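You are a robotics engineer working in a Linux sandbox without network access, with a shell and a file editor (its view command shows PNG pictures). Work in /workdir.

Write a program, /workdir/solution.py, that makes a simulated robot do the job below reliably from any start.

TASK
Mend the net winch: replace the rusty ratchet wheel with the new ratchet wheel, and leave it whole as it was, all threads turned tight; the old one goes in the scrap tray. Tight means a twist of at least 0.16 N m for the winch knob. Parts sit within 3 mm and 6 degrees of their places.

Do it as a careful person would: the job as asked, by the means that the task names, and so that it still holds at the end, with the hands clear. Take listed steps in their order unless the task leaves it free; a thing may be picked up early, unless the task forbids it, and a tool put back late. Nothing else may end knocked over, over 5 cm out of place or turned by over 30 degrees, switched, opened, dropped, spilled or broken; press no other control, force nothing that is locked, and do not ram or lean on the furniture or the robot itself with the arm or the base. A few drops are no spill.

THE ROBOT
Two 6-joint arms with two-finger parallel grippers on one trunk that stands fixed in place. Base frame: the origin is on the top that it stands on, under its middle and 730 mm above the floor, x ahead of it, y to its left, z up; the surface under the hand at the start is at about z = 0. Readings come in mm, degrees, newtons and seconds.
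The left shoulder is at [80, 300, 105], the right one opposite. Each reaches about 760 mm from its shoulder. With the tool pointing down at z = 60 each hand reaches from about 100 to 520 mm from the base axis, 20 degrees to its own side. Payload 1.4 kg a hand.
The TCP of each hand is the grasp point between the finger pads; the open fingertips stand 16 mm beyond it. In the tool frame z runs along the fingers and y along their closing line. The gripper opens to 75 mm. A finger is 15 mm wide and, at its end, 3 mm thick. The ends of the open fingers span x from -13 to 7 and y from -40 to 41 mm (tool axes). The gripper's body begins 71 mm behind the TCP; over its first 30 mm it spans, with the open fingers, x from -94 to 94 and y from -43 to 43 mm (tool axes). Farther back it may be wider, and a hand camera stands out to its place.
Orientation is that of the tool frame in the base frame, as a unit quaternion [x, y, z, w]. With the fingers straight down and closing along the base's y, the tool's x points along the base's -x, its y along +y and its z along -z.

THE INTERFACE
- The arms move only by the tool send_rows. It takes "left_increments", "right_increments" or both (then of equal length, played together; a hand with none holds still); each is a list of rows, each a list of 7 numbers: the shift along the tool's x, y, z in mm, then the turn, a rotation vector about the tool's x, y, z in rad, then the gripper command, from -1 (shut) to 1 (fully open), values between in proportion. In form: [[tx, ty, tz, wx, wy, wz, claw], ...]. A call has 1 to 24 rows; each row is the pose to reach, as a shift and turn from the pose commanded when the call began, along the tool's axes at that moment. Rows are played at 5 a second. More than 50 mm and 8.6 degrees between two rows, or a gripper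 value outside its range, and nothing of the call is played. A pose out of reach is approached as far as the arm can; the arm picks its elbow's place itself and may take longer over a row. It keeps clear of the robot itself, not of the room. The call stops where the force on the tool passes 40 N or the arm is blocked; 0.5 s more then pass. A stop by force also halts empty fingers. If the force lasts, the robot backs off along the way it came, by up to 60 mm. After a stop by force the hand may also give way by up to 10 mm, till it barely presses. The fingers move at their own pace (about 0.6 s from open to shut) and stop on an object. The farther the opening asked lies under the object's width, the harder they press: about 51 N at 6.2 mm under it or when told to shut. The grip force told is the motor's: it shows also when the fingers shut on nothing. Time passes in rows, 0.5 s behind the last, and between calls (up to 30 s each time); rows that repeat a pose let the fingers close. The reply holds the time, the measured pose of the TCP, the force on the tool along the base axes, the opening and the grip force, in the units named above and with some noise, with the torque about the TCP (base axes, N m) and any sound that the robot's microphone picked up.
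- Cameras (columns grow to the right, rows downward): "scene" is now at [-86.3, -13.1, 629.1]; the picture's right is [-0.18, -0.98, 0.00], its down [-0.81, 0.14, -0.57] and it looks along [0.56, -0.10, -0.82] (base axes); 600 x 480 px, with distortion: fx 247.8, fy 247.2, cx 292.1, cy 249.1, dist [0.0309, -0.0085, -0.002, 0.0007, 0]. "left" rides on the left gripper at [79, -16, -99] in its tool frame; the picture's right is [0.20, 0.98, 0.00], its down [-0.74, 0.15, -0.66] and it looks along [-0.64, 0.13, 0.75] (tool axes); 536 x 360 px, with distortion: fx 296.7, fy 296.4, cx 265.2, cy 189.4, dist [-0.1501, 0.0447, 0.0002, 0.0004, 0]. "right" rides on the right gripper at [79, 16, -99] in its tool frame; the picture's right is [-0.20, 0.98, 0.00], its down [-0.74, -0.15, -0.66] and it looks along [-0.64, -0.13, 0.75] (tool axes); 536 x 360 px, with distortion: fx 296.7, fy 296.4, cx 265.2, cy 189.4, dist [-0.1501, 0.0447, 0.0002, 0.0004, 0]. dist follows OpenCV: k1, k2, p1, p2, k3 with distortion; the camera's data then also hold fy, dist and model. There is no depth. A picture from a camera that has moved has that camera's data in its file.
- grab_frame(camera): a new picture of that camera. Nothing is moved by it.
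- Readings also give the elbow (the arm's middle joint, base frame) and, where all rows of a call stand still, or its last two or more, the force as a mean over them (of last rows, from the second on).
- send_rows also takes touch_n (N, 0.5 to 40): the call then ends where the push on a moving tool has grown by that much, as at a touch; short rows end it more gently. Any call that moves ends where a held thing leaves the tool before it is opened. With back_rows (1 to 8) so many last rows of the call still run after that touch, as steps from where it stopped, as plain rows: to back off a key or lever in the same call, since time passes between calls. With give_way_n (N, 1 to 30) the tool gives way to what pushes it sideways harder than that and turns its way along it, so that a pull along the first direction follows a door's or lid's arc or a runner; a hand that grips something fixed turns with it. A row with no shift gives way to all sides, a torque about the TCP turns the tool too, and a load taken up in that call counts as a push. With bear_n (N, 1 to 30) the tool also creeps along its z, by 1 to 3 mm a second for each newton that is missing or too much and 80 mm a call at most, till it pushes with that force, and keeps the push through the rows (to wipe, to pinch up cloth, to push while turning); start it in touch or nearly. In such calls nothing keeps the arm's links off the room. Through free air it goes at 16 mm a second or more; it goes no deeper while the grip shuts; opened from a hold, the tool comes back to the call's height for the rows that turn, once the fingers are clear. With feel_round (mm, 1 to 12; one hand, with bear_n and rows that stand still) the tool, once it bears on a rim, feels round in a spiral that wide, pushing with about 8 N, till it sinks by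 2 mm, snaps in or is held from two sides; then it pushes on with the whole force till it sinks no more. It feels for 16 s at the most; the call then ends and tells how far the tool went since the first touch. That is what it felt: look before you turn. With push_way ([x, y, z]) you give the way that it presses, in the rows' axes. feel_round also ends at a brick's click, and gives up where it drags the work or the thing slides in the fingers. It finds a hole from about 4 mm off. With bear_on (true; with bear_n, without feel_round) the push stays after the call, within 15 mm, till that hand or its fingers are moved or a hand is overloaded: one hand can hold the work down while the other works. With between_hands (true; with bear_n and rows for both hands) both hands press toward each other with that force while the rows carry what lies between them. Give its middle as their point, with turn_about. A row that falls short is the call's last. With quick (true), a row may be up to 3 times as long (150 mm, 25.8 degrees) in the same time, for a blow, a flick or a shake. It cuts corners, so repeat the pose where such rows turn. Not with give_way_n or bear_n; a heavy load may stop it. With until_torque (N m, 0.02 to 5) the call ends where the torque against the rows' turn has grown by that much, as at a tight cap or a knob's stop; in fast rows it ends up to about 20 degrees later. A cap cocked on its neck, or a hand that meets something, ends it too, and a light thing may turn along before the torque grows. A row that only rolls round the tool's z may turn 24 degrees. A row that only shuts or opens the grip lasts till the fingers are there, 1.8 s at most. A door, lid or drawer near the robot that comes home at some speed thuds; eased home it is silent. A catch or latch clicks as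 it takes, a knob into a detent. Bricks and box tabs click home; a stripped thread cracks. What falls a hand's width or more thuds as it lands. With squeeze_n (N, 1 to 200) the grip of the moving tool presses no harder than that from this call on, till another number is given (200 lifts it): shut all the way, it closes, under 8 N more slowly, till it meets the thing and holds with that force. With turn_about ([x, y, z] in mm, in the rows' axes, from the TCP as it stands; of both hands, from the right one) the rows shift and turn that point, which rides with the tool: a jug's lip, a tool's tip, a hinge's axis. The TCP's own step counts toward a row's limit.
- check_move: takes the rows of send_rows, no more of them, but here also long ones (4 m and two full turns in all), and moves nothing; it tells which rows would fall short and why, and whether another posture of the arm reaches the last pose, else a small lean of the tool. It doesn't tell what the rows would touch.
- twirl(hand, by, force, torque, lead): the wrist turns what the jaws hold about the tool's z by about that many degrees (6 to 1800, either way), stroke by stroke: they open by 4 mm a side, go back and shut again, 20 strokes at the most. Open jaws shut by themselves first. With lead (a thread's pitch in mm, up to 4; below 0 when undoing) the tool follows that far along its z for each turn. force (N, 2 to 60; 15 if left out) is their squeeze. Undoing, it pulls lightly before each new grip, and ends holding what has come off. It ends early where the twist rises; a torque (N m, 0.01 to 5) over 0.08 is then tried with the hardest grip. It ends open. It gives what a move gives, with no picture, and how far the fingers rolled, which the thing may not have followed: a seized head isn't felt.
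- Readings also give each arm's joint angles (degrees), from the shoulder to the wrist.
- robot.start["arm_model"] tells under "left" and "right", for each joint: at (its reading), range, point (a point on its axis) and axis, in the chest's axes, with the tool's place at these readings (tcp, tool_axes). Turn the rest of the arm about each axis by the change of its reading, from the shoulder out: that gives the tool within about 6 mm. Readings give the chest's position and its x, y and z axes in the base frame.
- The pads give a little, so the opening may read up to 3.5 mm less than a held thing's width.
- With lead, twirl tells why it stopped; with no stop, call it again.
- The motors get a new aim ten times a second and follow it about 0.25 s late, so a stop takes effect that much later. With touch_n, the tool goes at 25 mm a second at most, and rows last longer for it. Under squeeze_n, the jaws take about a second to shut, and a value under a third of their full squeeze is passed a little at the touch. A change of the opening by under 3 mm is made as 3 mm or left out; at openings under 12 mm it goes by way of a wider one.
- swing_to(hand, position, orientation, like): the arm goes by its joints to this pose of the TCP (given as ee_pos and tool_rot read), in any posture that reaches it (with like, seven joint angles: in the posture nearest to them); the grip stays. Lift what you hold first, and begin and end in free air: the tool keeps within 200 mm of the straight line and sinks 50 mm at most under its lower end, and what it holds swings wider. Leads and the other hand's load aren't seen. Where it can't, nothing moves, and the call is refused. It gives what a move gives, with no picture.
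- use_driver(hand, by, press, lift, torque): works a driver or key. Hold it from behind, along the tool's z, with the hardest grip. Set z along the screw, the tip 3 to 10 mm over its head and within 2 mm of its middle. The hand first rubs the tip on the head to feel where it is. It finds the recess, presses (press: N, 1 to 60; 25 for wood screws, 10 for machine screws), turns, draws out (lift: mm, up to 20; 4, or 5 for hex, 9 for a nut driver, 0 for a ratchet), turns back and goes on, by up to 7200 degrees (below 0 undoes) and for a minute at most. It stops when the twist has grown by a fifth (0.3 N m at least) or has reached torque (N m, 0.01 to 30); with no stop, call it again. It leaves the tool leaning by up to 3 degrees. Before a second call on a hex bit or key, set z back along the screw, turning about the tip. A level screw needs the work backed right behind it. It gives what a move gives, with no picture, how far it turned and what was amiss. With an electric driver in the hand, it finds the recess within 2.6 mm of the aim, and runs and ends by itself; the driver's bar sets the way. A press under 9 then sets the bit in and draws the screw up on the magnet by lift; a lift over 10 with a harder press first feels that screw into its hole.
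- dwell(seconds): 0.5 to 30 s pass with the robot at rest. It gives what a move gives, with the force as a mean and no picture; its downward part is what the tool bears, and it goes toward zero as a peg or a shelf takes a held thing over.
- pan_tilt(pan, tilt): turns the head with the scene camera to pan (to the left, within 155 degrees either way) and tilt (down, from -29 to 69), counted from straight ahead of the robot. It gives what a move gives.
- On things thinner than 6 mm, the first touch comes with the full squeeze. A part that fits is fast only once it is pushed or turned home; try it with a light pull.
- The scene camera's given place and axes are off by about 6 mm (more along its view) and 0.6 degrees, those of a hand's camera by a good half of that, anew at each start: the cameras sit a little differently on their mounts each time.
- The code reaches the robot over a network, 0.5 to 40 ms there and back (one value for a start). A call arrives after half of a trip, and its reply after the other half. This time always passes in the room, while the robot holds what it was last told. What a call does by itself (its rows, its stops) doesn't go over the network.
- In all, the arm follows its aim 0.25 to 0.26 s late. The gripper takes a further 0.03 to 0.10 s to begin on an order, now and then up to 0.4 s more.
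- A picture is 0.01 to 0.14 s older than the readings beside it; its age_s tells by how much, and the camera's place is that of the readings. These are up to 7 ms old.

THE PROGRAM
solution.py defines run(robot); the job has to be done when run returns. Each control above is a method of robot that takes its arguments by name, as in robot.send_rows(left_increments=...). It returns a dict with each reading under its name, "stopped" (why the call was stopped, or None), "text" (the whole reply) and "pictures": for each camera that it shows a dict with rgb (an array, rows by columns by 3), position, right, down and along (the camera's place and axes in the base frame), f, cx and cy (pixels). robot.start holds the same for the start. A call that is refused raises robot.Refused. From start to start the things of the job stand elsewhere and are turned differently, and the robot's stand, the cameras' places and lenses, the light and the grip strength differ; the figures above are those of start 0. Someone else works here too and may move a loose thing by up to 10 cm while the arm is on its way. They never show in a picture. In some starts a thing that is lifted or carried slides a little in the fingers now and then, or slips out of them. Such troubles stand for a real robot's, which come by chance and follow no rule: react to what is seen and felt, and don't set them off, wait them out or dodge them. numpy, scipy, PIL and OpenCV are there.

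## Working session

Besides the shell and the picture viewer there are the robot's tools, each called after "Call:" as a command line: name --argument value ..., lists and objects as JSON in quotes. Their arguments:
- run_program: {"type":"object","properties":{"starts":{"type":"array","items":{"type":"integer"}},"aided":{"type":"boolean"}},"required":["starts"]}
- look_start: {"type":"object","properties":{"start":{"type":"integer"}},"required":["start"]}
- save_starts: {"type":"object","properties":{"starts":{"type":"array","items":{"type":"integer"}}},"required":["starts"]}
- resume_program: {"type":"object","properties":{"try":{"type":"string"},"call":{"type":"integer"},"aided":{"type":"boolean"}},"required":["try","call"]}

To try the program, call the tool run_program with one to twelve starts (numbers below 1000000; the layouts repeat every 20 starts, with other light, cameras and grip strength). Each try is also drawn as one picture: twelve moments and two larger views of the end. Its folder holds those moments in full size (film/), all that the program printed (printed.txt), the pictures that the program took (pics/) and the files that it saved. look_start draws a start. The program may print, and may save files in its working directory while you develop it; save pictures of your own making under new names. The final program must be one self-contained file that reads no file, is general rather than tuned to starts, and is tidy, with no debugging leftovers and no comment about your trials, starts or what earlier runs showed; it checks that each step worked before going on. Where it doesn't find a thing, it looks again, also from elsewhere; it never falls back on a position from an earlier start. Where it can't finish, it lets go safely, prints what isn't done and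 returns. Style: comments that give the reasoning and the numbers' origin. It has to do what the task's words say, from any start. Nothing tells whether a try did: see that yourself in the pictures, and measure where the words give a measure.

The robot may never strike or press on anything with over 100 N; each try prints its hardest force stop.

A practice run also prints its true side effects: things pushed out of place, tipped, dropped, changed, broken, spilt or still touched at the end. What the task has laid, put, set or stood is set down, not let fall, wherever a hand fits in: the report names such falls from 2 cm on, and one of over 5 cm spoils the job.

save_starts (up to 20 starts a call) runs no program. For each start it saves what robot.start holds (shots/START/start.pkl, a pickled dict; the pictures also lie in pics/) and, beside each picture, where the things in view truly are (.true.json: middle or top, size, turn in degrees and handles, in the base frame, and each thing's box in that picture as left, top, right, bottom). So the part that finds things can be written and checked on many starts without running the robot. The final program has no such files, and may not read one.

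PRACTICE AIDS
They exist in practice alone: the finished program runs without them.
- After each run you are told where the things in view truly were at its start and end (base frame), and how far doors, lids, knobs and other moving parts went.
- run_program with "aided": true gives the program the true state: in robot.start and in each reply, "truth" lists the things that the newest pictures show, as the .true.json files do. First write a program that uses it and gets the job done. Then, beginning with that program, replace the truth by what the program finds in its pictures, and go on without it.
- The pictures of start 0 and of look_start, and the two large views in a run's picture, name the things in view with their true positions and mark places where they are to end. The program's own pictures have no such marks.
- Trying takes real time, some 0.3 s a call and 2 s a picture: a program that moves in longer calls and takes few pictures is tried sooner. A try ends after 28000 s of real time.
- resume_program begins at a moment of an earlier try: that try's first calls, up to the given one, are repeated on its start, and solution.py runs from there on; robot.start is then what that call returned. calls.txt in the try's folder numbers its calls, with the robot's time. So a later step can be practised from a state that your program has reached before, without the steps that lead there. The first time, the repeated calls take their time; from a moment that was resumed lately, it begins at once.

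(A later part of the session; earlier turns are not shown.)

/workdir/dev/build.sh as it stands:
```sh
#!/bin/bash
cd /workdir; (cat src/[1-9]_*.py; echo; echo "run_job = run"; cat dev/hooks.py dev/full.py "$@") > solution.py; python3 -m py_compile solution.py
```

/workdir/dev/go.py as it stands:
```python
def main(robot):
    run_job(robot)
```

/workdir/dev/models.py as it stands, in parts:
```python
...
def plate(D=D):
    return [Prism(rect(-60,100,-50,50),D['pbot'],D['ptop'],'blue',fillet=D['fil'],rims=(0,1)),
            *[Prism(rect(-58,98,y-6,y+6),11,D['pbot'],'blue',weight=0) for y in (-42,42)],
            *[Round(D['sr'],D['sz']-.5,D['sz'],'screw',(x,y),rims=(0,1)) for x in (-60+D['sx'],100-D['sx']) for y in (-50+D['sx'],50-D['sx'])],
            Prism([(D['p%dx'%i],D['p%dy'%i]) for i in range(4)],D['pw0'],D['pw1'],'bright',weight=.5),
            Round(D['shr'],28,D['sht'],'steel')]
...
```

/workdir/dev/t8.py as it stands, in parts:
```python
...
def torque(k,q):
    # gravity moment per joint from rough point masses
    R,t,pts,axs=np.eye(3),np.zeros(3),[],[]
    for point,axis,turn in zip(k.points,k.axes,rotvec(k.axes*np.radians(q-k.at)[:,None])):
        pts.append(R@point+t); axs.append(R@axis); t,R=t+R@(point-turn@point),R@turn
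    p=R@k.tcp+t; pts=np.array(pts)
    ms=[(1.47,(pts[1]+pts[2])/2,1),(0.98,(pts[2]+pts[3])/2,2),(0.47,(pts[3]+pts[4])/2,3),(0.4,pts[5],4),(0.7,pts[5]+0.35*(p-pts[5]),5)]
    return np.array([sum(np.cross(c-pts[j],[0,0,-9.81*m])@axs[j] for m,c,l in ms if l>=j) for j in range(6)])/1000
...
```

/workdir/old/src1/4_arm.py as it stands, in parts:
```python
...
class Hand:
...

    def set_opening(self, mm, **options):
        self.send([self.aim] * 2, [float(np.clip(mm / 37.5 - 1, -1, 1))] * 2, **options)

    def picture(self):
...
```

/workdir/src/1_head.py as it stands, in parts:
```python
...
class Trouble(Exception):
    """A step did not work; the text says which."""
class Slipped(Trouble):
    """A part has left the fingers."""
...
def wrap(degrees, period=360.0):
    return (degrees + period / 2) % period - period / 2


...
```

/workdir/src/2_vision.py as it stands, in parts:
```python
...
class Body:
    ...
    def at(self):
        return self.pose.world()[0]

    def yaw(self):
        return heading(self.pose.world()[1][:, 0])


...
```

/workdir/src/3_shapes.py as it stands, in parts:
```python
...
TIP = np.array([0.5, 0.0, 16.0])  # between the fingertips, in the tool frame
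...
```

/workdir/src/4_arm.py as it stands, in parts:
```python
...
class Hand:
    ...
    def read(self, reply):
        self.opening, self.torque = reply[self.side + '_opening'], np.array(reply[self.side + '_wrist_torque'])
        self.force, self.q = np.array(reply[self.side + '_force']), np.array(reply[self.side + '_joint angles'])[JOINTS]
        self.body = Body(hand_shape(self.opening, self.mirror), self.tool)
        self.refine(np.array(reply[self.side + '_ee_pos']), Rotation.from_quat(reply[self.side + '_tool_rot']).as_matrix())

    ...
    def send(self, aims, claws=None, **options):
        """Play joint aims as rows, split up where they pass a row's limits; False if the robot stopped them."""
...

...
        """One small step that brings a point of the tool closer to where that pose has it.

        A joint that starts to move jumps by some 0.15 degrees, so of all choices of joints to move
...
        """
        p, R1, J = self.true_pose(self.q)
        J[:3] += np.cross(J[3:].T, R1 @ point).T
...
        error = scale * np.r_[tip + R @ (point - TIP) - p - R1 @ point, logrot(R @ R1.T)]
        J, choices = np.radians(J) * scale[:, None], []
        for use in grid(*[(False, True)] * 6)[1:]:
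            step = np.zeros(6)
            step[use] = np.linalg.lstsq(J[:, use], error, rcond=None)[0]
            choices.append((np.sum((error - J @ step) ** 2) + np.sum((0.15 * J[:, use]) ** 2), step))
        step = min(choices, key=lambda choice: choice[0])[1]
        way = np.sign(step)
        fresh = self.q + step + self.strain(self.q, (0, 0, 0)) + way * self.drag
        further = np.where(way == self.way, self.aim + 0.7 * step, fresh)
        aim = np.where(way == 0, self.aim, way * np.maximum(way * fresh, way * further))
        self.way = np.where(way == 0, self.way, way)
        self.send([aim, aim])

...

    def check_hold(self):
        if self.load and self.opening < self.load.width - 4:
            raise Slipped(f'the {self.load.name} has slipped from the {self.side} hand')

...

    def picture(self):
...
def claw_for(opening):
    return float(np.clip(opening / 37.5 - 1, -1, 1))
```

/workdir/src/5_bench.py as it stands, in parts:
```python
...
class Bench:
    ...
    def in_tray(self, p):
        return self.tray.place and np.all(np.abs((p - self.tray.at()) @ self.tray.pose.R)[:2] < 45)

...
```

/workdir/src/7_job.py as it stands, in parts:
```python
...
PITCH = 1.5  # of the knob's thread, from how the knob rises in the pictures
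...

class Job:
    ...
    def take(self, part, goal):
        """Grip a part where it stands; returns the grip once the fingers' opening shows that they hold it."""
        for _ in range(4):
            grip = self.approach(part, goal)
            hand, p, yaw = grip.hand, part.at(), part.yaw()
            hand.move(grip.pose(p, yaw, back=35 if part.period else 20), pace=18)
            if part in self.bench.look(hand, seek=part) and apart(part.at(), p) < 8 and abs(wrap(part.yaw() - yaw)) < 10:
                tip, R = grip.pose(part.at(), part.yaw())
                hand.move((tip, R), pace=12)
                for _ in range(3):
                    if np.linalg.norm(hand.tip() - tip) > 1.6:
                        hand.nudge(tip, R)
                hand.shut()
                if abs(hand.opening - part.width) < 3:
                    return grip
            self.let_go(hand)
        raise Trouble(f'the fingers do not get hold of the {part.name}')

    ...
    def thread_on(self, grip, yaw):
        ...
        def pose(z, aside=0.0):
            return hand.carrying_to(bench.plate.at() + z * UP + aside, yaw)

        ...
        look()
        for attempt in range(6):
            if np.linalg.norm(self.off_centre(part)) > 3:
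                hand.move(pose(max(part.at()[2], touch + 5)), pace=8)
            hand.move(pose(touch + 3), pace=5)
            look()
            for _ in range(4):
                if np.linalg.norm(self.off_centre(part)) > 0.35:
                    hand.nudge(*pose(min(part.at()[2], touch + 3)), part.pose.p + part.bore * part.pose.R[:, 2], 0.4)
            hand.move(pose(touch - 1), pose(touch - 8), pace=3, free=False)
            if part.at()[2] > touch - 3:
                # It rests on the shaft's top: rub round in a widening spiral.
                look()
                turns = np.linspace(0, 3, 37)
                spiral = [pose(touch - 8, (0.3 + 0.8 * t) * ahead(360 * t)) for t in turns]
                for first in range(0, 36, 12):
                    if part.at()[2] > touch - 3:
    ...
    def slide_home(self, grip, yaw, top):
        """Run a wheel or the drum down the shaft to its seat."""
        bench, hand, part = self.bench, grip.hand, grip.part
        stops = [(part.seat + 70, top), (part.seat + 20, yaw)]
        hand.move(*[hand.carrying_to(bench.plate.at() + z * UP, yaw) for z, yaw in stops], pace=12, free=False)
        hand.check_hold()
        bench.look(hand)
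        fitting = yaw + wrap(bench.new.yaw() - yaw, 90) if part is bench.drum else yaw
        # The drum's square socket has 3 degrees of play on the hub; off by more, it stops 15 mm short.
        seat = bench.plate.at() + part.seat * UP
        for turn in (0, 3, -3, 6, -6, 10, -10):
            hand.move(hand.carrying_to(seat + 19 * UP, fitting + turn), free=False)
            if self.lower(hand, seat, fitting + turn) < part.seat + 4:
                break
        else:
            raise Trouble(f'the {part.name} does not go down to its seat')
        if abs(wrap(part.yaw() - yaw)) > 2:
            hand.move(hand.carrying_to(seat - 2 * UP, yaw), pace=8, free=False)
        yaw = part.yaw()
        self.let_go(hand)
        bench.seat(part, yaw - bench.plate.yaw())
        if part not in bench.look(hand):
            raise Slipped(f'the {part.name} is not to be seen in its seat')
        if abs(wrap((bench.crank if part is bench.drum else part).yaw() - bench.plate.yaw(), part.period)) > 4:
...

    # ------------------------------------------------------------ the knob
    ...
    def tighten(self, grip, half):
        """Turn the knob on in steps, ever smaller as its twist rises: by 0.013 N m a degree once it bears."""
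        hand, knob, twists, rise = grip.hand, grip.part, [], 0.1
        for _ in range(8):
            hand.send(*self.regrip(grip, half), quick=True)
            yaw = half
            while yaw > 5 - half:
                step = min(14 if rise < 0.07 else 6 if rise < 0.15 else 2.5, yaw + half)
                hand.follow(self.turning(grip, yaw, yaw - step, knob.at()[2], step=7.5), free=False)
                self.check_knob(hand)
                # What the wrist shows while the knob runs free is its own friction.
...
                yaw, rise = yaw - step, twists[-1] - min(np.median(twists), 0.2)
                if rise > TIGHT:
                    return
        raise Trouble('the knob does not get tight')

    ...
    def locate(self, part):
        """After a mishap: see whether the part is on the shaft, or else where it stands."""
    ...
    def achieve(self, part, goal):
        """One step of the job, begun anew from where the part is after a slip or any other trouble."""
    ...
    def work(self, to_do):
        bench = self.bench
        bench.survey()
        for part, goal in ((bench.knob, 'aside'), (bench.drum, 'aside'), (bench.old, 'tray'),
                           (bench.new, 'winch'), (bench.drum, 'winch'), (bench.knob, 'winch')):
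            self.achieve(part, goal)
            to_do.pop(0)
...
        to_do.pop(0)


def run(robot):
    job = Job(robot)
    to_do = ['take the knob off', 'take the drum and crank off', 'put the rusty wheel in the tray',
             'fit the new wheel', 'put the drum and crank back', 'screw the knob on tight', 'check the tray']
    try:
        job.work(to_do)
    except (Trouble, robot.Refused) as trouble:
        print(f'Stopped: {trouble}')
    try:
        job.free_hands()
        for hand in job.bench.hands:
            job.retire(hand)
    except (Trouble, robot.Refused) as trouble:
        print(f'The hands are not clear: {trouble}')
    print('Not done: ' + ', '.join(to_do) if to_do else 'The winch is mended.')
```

```bash
cd /workdir; cut -c1-200 runs/016_start0/printed.txt | sed 's/tip ([^)]*)//'
```

```text
CHECKPOINT 242_tighten call 242
[242   0s]  tighten Grip(right knob off 148 tilt 12) 65
[243 384s]   . tighten r  aim-q (0.3 0.8 0.4 -0.9 -0.3 -0.5) F (1 1 3) T (-0.06 0.02 -0.03) tw -0.064 o 33.9 
[244 385s]   . tighten r  aim-q (0.3 -1.0 0.6 -1.3 0.5 1.0) F (4 2 2) T (0.22 -0.04 0.11) tw 0.291 o 33.9 
[245 386s]   . tighten r  aim-q (0.1 -1.0 0.6 -1.5 0.3 0.9) F (5 2 2) T (0.11 0.43 0.04) tw 0.248 o 33.9 
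[246 387s]   . tighten r  aim-q (-0.2 -1.0 0.7 -1.6 0.5 1.0) F (5 3 4) T (0.07 0.42 0.07) tw 0.255 o 33.9 
[247 388s]   . tighten r  aim-q (-0.1 -1.0 0.7 -1.7 0.8 1.1) F (5 4 4) T (0.06 0.49 0.12) tw 0.274 o 33.9 
[248 389s]   . tighten r  aim-q (-0.1 -0.9 0.5 -1.7 1.3 2.2) F (3 1 0) T (0.22 0.43 0.26) tw 0.447 o 33.9 
[249 390s]   . tighten r  aim-q (0.1 -0.9 0.4 -1.6 1.3 2.6) F (5 0 3) T (0.34 0.51 0.33) tw 0.482 o 33.9 
[250 391s]   . tighten r  aim-q (-0.2 -0.9 0.5 -1.6 1.2 2.4) F (3 1 3) T (0.18 0.28 0.37) tw 0.458 o 33.9 
[251 392s]   . tighten r  aim-q (-0.2 -0.9 0.5 -1.6 1.4 3.1) F (3 1 2) T (0.13 0.29 0.44) tw 0.571 o 33.9 
[251 392s]  knob:[290.0, -46.0, 122.0]/-33.0/0 crank:[284.0, -80.0, 117.0]/-100.0/0 drum:[290.0, -45.0, 77.0]/-101.0/0 new:[290.0, -46.0, 45.0]/-10.0/0 plate:[287.0, -65.0, 71.0]/-100.0/0
[252 393s]  . main r  aim-q (0.2 -0.9 0.4 -1.6 -0.2 -1.8) F (3 3 3) T (-0.10 0.12 -0.23) tw -0.297 o 33.9 
[252 393s]  yaw -4 -5.7 knob:[290.0, -46.0, 122.0]/-33.0/0 crank:[284.0, -80.0, 117.0]/-100.0/0 plate:[287.0, -65.0, 71.0]/-100.0/0
[253 394s]  . main r  aim-q (0.2 -0.9 0.5 -1.7 -0.4 -2.8) F (3 4 3) T (-0.18 -0.12 -0.32) tw -0.471 o 33.9 
[253 394s]  yaw 0 -2.8 knob:[290.0, -46.0, 122.0]/-30.0/0 crank:[284.0, -80.0, 117.0]/-100.0/0 plate:[287.0, -65.0, 71.0]/-100.0/0
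[254 395s]  . main r  aim-q (0.2 -0.9 0.5 -1.6 -0.5 -2.9) F (4 4 4) T (-0.09 -0.12 -0.31) tw -0.489 o 33.9 
[254 395s]  yaw 4 1.1 knob:[290.0, -46.0, 122.0]/-26.0/0 crank:[284.0, -80.0, 117.0]/-100.0/0 plate:[287.0, -65.0, 71.0]/-100.0/0
[255 396s]  . main r  aim-q (0.2 -0.9 0.4 -1.5 -0.5 -2.4) F (2 3 4) T (-0.06 -0.14 -0.30) tw -0.402 o 33.9 
[255 396s]  yaw 8 5.6 knob:[290.0, -46.0, 122.0]/-22.0/0 crank:[284.0, -80.0, 117.0]/-100.0/0 plate:[287.0, -65.0, 71.0]/-100.0/0
[256 396s]  . main r  aim-q (0.1 -0.9 0.5 -1.5 -0.6 -2.3) F (3 4 3) T (-0.01 -0.19 -0.21) tw -0.373 o 33.9 
[256 396s]  yaw 12 9.8 knob:[290.0, -46.0, 122.0]/-18.0/0 crank:[284.0, -80.0, 117.0]/-100.0/0 plate:[287.0, -65.0, 71.0]/-100.0/0
[257 397s]  . main r  aim-q (0.2 -0.8 0.4 -1.4 -0.4 -1.9) F (2 2 3) T (-0.11 -0.19 -0.17) tw -0.293 o 33.9 
[257 397s]  yaw 16 14.1 knob:[290.0, -46.0, 122.0]/-13.0/0 crank:[284.0, -80.0, 117.0]/-100.0/0 plate:[287.0, -65.0, 71.0]/-100.0/0
[258 398s]  . main r  aim-q (0.2 -0.8 0.2 -1.3 -0.5 -1.7) F (2 2 4) T (-0.14 -0.14 -0.16) tw -0.275 o 33.9 
[258 398s]  yaw 20 18.3 knob:[290.0, -46.0, 122.0]/-9.0/0 crank:[284.0, -80.0, 117.0]/-100.0/0 plate:[287.0, -65.0, 71.0]/-100.0/0
[259 399s]  . main r  aim-q (0.1 0.9 0.4 -1.4 -0.6 -1.4) F (-2 0 6) T (-0.04 -0.21 -0.08) tw -0.233 o 33.9 
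[259 399s]  yaw 24 22.7 knob:[290.0, -46.0, 122.0]/-5.0/0 crank:[284.0, -80.0, 117.0]/-100.0/0 plate:[287.0, -65.0, 71.0]/-100.0/0
[260 400s]  . main r  aim-q (0.1 1.0 0.3 -1.2 -0.7 -1.4) F (-2 -2 5) T (0.00 -0.17 -0.06) tw -0.249 o 33.9 
[260 400s]  yaw 28 26.7 knob:[290.0, -46.0, 122.0]/-1.0/0 crank:[284.0, -80.0, 117.0]/-100.0/0 plate:[287.0, -65.0, 71.0]/-100.0/0
[261 401s]  . main r  aim-q (-0.2 1.0 0.4 -1.4 0.3 0.6) F (-0 -0 2) T (-0.02 0.12 0.09) tw 0.134 o 33.9 
[261 401s]  yaw 24 23.9 knob:[290.0, -46.0, 122.0]/-3.0/0 crank:[284.0, -80.0, 117.0]/-100.0/0 plate:[287.0, -65.0, 71.0]/-100.0/0
[262 402s]  . main r  aim-q (-0.3 0.9 0.6 -1.6 0.3 1.0) F (-1 -2 2) T (0.11 0.25 0.12) tw 0.202 o 33.9 
[262 402s]  yaw 20 20.3 knob:[290.0, -46.0, 122.0]/-7.0/0 crank:[284.0, -80.0, 117.0]/-100.0/0 plate:[287.0, -65.0, 71.0]/-100.0/0
[263 403s]  . main r  aim-q (-0.3 -0.9 0.5 -1.5 0.5 1.2) F (3 2 0) T (0.12 0.37 0.14) tw 0.257 o 33.9 
[263 403s]  yaw 16 16.5 knob:[290.0, -46.0, 122.0]/-10.0/0 crank:[284.0, -80.0, 117.0]/-100.0/0 plate:[287.0, -65.0, 71.0]/-100.0/0
[264 404s]  . main r  aim-q (-0.2 -0.8 0.3 -1.4 0.6 1.4) F (2 1 1) T (0.11 0.34 0.15) tw 0.280 o 33.9 
[264 404s]  yaw 12 12.7 knob:[290.0, -46.0, 122.0]/-14.0/0 crank:[284.0, -80.0, 117.0]/-100.0/0 plate:[287.0, -65.0, 71.0]/-100.0/0
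[265 405s]  . main r  aim-q (-0.2 -0.9 0.4 -1.5 0.7 1.6) F (3 1 -1) T (0.05 0.35 0.26) tw 0.326 o 33.9 
[265 405s]  yaw 8 9.0 knob:[290.0, -46.0, 122.0]/-18.0/0 crank:[284.0, -80.0, 117.0]/-100.0/0 plate:[287.0, -65.0, 71.0]/-100.0/0
[266 406s]  . main r  aim-q (-0.3 -0.9 0.4 -1.5 0.8 1.9) F (5 3 1) T (0.20 0.45 0.23) tw 0.370 o 33.9 
[266 406s]  yaw 4 5.3 knob:[290.0, -46.0, 122.0]/-21.0/0 crank:[284.0, -80.0, 117.0]/-100.0/0 plate:[287.0, -65.0, 71.0]/-100.0/0
[267 407s]  . main r  aim-q (-0.3 -0.9 0.4 -1.5 0.8 2.1) F (5 2 1) T (0.23 0.45 0.27) tw 0.398 o 33.9 
[267 407s]  yaw 0 1.6 knob:[290.0, -46.0, 122.0]/-25.0/0 crank:[284.0, -80.0, 117.0]/-100.0/0 plate:[287.0, -65.0, 71.0]/-100.0/0
[268 408s]  . main r  aim-q (-0.3 -0.9 0.4 -1.5 0.9 2.2) F (3 1 1) T (0.25 0.22 0.32) tw 0.403 o 33.9 
[268 408s]  yaw -4 -2.4 knob:[290.0, -46.0, 122.0]/-29.0/0 crank:[284.0, -80.0, 117.0]/-100.0/0 plate:[287.0, -65.0, 71.0]/-100.0/0
[269 408s]  . main r  aim-q (-0.4 -0.9 0.4 -1.4 0.9 2.5) F (3 1 2) T (0.30 0.29 0.31) tw 0.447 o 33.9 
[269 408s]  yaw -8 -6.0 knob:[290.0, -46.0, 122.0]/-33.0/0 crank:[284.0, -80.0, 117.0]/-100.0/0 plate:[287.0, -65.0, 71.0]/-100.0/0
[270 409s]  . main r  aim-q (-0.4 -0.9 0.4 -1.5 1.1 3.6) F (1 -1 0) T (0.17 0.17 0.54) tw 0.629 o 33.9 
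[270 409s]  yaw -9.5 -6.4 knob:[290.0, -46.0, 122.0]/-33.0/0 crank:[284.0, -80.0, 117.0]/-100.0/0 plate:[287.0, -65.0, 71.0]/-100.0/0
[271 410s]  . main r  aim-q (-0.3 -0.7 0.2 -1.2 1.4 4.6) F (2 0 1) T (0.07 0.15 0.77) tw 0.821 o 33.9 
[271 410s]  yaw -11.0 -6.9 knob:[290.0, -46.0, 122.0]/-33.0/0 crank:[284.0, -80.0, 117.0]/-100.0/0 plate:[287.0, -65.0, 71.0]/-100.0/0
[272 411s]  . main r  aim-q (-0.5 1.0 0.4 -1.3 1.3 5.2) F (0 -2 2) T (0.06 0.03 0.89) tw 0.926 o 33.9 
[272 411s]  yaw -12.5 -7.7 knob:[290.0, -46.0, 122.0]/-33.0/0 crank:[284.0, -80.0, 117.0]/-100.0/0 plate:[287.0, -65.0, 71.0]/-100.0/0
[273 412s]  . main r  aim-q (-0.5 0.9 0.4 -1.3 1.5 5.8) F (-0 -2 2) T (0.12 0.16 1.00) tw 1.036 o 34.1 
[273 412s]  yaw -14.0 -8.5 knob:[290.0, -46.0, 122.0]/-33.0/0 crank:[284.0, -80.0, 117.0]/-100.0/0 plate:[287.0, -65.0, 71.0]/-100.0/0
[274 413s]  . main r  aim-q (-0.5 1.0 0.3 -1.1 1.6 6.4) F (0 -2 2) T (0.05 0.16 1.06) tw 1.138 o 34.1 
[274 413s]  yaw -15.5 -9.4 knob:[290.0, -46.0, 122.0]/-33.0/0 crank:[284.0, -80.0, 117.0]/-100.0/0 plate:[287.0, -65.0, 71.0]/-100.0/0
[275 414s]  . main r  aim-q (-0.5 0.9 0.4 -1.2 1.6 6.6) F (-1 -3 1) T (0.09 0.14 1.08) tw 1.174 o 34.2 
[275 414s]  yaw -17.0 -10.6 knob:[290.0, -46.0, 122.0]/-33.0/0 crank:[284.0, -80.0, 117.0]/-100.0/0 plate:[287.0, -65.0, 71.0]/-100.0/0
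[276 415s]  . main r  aim-q (-0.6 1.0 0.3 -0.9 1.3 6.3) F (0 -2 2) T (0.10 0.26 1.00) tw 1.117 o 34.6 
[276 415s]  yaw -18.5 -12.5 knob:[290.0, -46.0, 122.0]/-33.0/0 crank:[284.0, -80.0, 117.0]/-100.0/0 plate:[287.0, -65.0, 71.0]/-100.0/0
[277 416s]  . main r  aim-q (-0.6 0.9 0.4 -0.9 1.3 6.1) F (-1 -3 1) T (0.13 0.25 0.94) tw 1.077 o 34.6 
[277 416s]  yaw -20.0 -14.2 knob:[290.0, -46.0, 122.0]/-33.0/0 crank:[284.0, -80.0, 117.0]/-100.0/0 plate:[287.0, -65.0, 71.0]/-100.0/0
[278 417s]  . main r  aim-q (-0.6 1.0 0.3 -0.7 1.2 5.5) F (-0 -3 2) T (0.07 0.21 0.84) tw 0.985 o 34.7 
[278 417s]  yaw -21.5 -16.2 knob:[290.0, -46.0, 122.0]/-33.0/0 crank:[284.0, -80.0, 117.0]/-100.0/0 plate:[287.0, -65.0, 71.0]/-101.0/0
[279 418s]  . main r  aim-q (-0.7 1.0 0.2 -0.5 0.9 5.2) F (-1 -2 2) T (0.12 0.29 0.84) tw 0.932 o 34.7 
[279 418s]  yaw -23.0 -18.1 knob:[290.0, -46.0, 122.0]/-33.0/0 crank:[284.0, -80.0, 117.0]/-100.0/0 plate:[287.0, -65.0, 71.0]/-101.0/0
[280 419s]  . main r  aim-q (-0.6 1.0 0.2 1.1 0.8 4.6) F (-1 -2 0) T (0.21 0.16 0.74) tw 0.852 o 34.9 
[280 419s]  yaw -24.5 -20.2 knob:[290.0, -46.0, 122.0]/-33.0/0 crank:[284.0, -80.0, 117.0]/-100.0/0 plate:[287.0, -65.0, 71.0]/-101.0/0
[281 420s]  . main r  aim-q (-0.6 1.1 0.2 1.1 0.9 4.7) F (-1 -2 3) T (0.23 0.16 0.68) tw 0.874 o 34.9 
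[281 420s]  yaw -26.0 -21.6 knob:[290.0, -46.0, 122.0]/-33.0/0 crank:[284.0, -80.0, 117.0]/-100.0/0 plate:[287.0, -65.0, 71.0]/-101.0/0
[282 420s]  . main r  aim-q (-0.5 1.1 0.2 1.1 0.8 4.1) F (-1 -2 2) T (0.25 0.14 0.63) tw 0.769 o 34.7 
[282 420s]  yaw -27.5 -23.8 knob:[290.0, -46.0, 122.0]/-33.0/0 crank:[284.0, -80.0, 117.0]/-100.0/0 plate:[287.0, -65.0, 71.0]/-101.0/0
[283 421s]  . main r  aim-q (-0.5 1.2 -0.0 1.4 0.8 3.9) F (-1 -1 3) T (0.22 0.09 0.55) tw 0.747 o 34.7 
[283 421s]  yaw -29.0 -25.5 knob:[290.0, -46.0, 122.0]/-33.0/0 crank:[284.0, -80.0, 117.0]/-100.0/0 plate:[287.0, -65.0, 71.0]/-101.0/0
[284 422s]  . main r  aim-q (-0.4 0.8 -0.8 0.8 0.8 3.3) F (-3 -6 -3) T (0.27 0.18 0.51) tw 0.646 o 34.6 
[284 422s]  yaw -30.5 -27.7 knob:[290.0, -46.0, 122.0]/-33.0/0 crank:[284.0, -80.0, 117.0]/-100.0/0 plate:[287.0, -65.0, 71.0]/-101.0/0
[285 423s]  . main r  aim-q (-0.4 -0.8 0.4 1.1 0.7 3.2) F (3 1 1) T (0.24 0.15 0.43) tw 0.550 o 34.6 
[285 423s]  yaw -32.0 -29.4 knob:[290.0, -46.0, 122.0]/-33.0/0 crank:[284.0, -80.0, 117.0]/-100.0/0 plate:[287.0, -65.0, 71.0]/-101.0/0
[286 424s]  . main r  aim-q (-0.3 -0.8 0.3 1.2 0.4 2.1) F (4 3 1) T (0.24 0.13 0.28) tw 0.370 o 34.2 
[286 424s]  yaw -33.5 -32.0 knob:[290.0, -46.0, 122.0]/-33.0/0 crank:[284.0, -80.0, 117.0]/-100.0/0 plate:[287.0, -65.0, 71.0]/-101.0/0
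[287 425s]  . main r  aim-q (-0.3 -0.7 0.2 1.4 0.6 2.4) F (3 1 2) T (0.21 0.04 0.40) tw 0.436 o 34.1 
[287 425s]  yaw -35.0 -33.3 knob:[290.0, -46.0, 122.0]/-33.0/0 crank:[284.0, -80.0, 117.0]/-100.0/0 plate:[287.0, -65.0, 71.0]/-101.0/0
[288 426s]  . main r  aim-q (-0.3 1.0 0.2 1.5 0.7 3.2) F (1 0 4) T (0.19 0.04 0.48) tw 0.622 o 33.9 
[288 426s]  yaw -36.5 -33.9 knob:[290.0, -46.0, 122.0]/-33.0/0 crank:[284.0, -80.0, 117.0]/-100.0/0 plate:[287.0, -65.0, 71.0]/-101.0/0
[289 427s]  . main r  aim-q (-0.4 1.0 0.3 1.5 0.6 3.6) F (-1 -3 0) T (0.18 0.05 0.62) tw 0.680 o 33.9 
[289 427s]  yaw -38.0 -35.0 knob:[290.0, -46.0, 122.0]/-33.0/0 crank:[284.0, -80.0, 117.0]/-100.0/0 plate:[287.0, -65.0, 71.0]/-101.0/0
[290 428s]  . main r  aim-q (-0.3 1.0 0.3 1.5 0.5 3.8) F (-0 -2 2) T (0.23 0.12 0.62) tw 0.726 o 33.8 
[290 428s]  yaw -39.5 -36.3 knob:[290.0, -46.0, 122.0]/-33.0/0 crank:[284.0, -80.0, 117.0]/-100.0/0 plate:[287.0, -65.0, 71.0]/-101.0/0
[291 429s]  . main r  aim-q (-0.4 1.1 0.2 1.8 0.7 4.9) F (0 -2 3) T (0.24 0.10 0.74) tw 0.937 o 33.8 
[291 429s]  yaw -41.0 -36.7 knob:[290.0, -46.0, 122.0]/-33.0/0 crank:[284.0, -80.0, 117.0]/-100.0/0 plate:[287.0, -65.0, 71.0]/-101.0/0
[292 430s]  . main r  aim-q (-0.4 1.1 0.2 1.9 0.8 5.7) F (-1 -3 1) T (0.26 0.15 0.90) tw 1.086 o 33.8 
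[292 430s]  yaw -42.5 -37.4 knob:[290.0, -46.0, 122.0]/-33.0/0 crank:[284.0, -80.0, 117.0]/-100.0/0 plate:[287.0, -65.0, 71.0]/-101.0/0
[293 431s]  . main r  aim-q (-0.5 1.1 0.1 2.0 0.6 6.0) F (-2 -3 0) T (0.21 0.13 0.96) tw 1.137 o 33.9 
[293 431s]  yaw -44.0 -38.6 knob:[290.0, -46.0, 122.0]/-33.0/0 crank:[284.0, -80.0, 117.0]/-100.0/0 plate:[287.0, -65.0, 71.0]/-101.0/0
[293 431s]  let_go right
[294 432s]   . relax r  aim-q (-0.0 0.1 -0.8 0.5 0.4 0.5) F (-0 0 -0) T (0.07 0.01 0.02) tw 0.163 o 74.6 
[295 433s]   . move r  aim-q (0.5 1.0 -1.4 1.4 0.5 0.4) F (-3 -3 -3) T (0.08 -0.01 0.03) tw 0.249 o 74.6 
real time 197 s, cpu 1 s, calls 295
```

```bash
cd /workdir; python3 - <<'E'
s=open('src/4_arm.py').read()
a=s.index("    def twist(self):"); b=s.index("    def check_hold(self):")
s=s[:a]+s[b:]
s=s.replace("def nudge(self, tip, R, point=TIP):","def nudge(self, tip, R, point=TIP, height=1.0):")
s=s.replace("the one is taken that is likely to end best. Sideways errors count most.","the one is taken that is likely to end best; height is the weight of an error in height.")
s=s.replace("scale = np.array([1, 1, 0.4, 30, 30, 25])","scale = np.array([1, 1, height, 30, 30, 25])")
s=s.replace('''    def set_opening(self, mm, **options):
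        self.send([self.aim], [claw_for(mm)], **options)
''','''    def shut(self):
        self.send([self.aim] * 2, [-1.0] * 2)
''')
open('src/4_arm.py','w').write(s)
s=open('src/7_job.py').read()
s=s.replace("hand.set_opening(0)","hand.shut()")
s=s.replace("point=part.pose.p + part.bore * part.pose.R[:, 2])","part.pose.p + part.bore * part.pose.R[:, 2], 0.4)")
s=s.replace("twists.append(hand.twist())","twists.append(hand.torque[2])")
s=s.replace("14 if rise < 0.07 else 6 if rise < 0.16 else 3","14 if rise < 0.07 else 6 if rise < 0.15 else 2.5")
s=s.replace("TIGHT = 0.26  # N m to aim for: well over the 0.16 asked, and a little under what the knob takes to undo","TIGHT = 0.3  # N m to aim for: about what the knob takes to undo, and safely over the 0.16 asked")
s=s.replace('''            raise Slipped(f'the {part.name} is not to be seen in its seat')
''','''            raise Slipped(f'the {part.name} is not to be seen in its seat')
        if abs(wrap(bench.top(part).yaw() - bench.plate.yaw(), part.period)) > 4:
            raise Trouble(f'the {part.name} sits askew')
''')
s=s.replace("bench.top(part).yaw()","(bench.crank if part is bench.drum else part).yaw()")
s=s.replace('''            self.achieve(part, goal)
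            to_do.pop(0)
''','''            self.achieve(part, goal)
            to_do.pop(0)
        self.locate(bench.old)
        if not bench.in_tray(bench.old.at()):
            self.achieve(bench.old, 'tray')
        to_do.pop(0)
''')
s=s.replace("'screw the knob on tight']","'screw the knob on tight', 'check the tray']")
open('src/7_job.py','w').write(s)
s=open('dev/full.py').read()
s=s.replace(" 'tw %.3f' % (2 * self.twist() - self.torque[2]),","")
open('dev/full.py','w').write(s)
E
dev/build.sh dev/go.py
```

```text
(no output)
```

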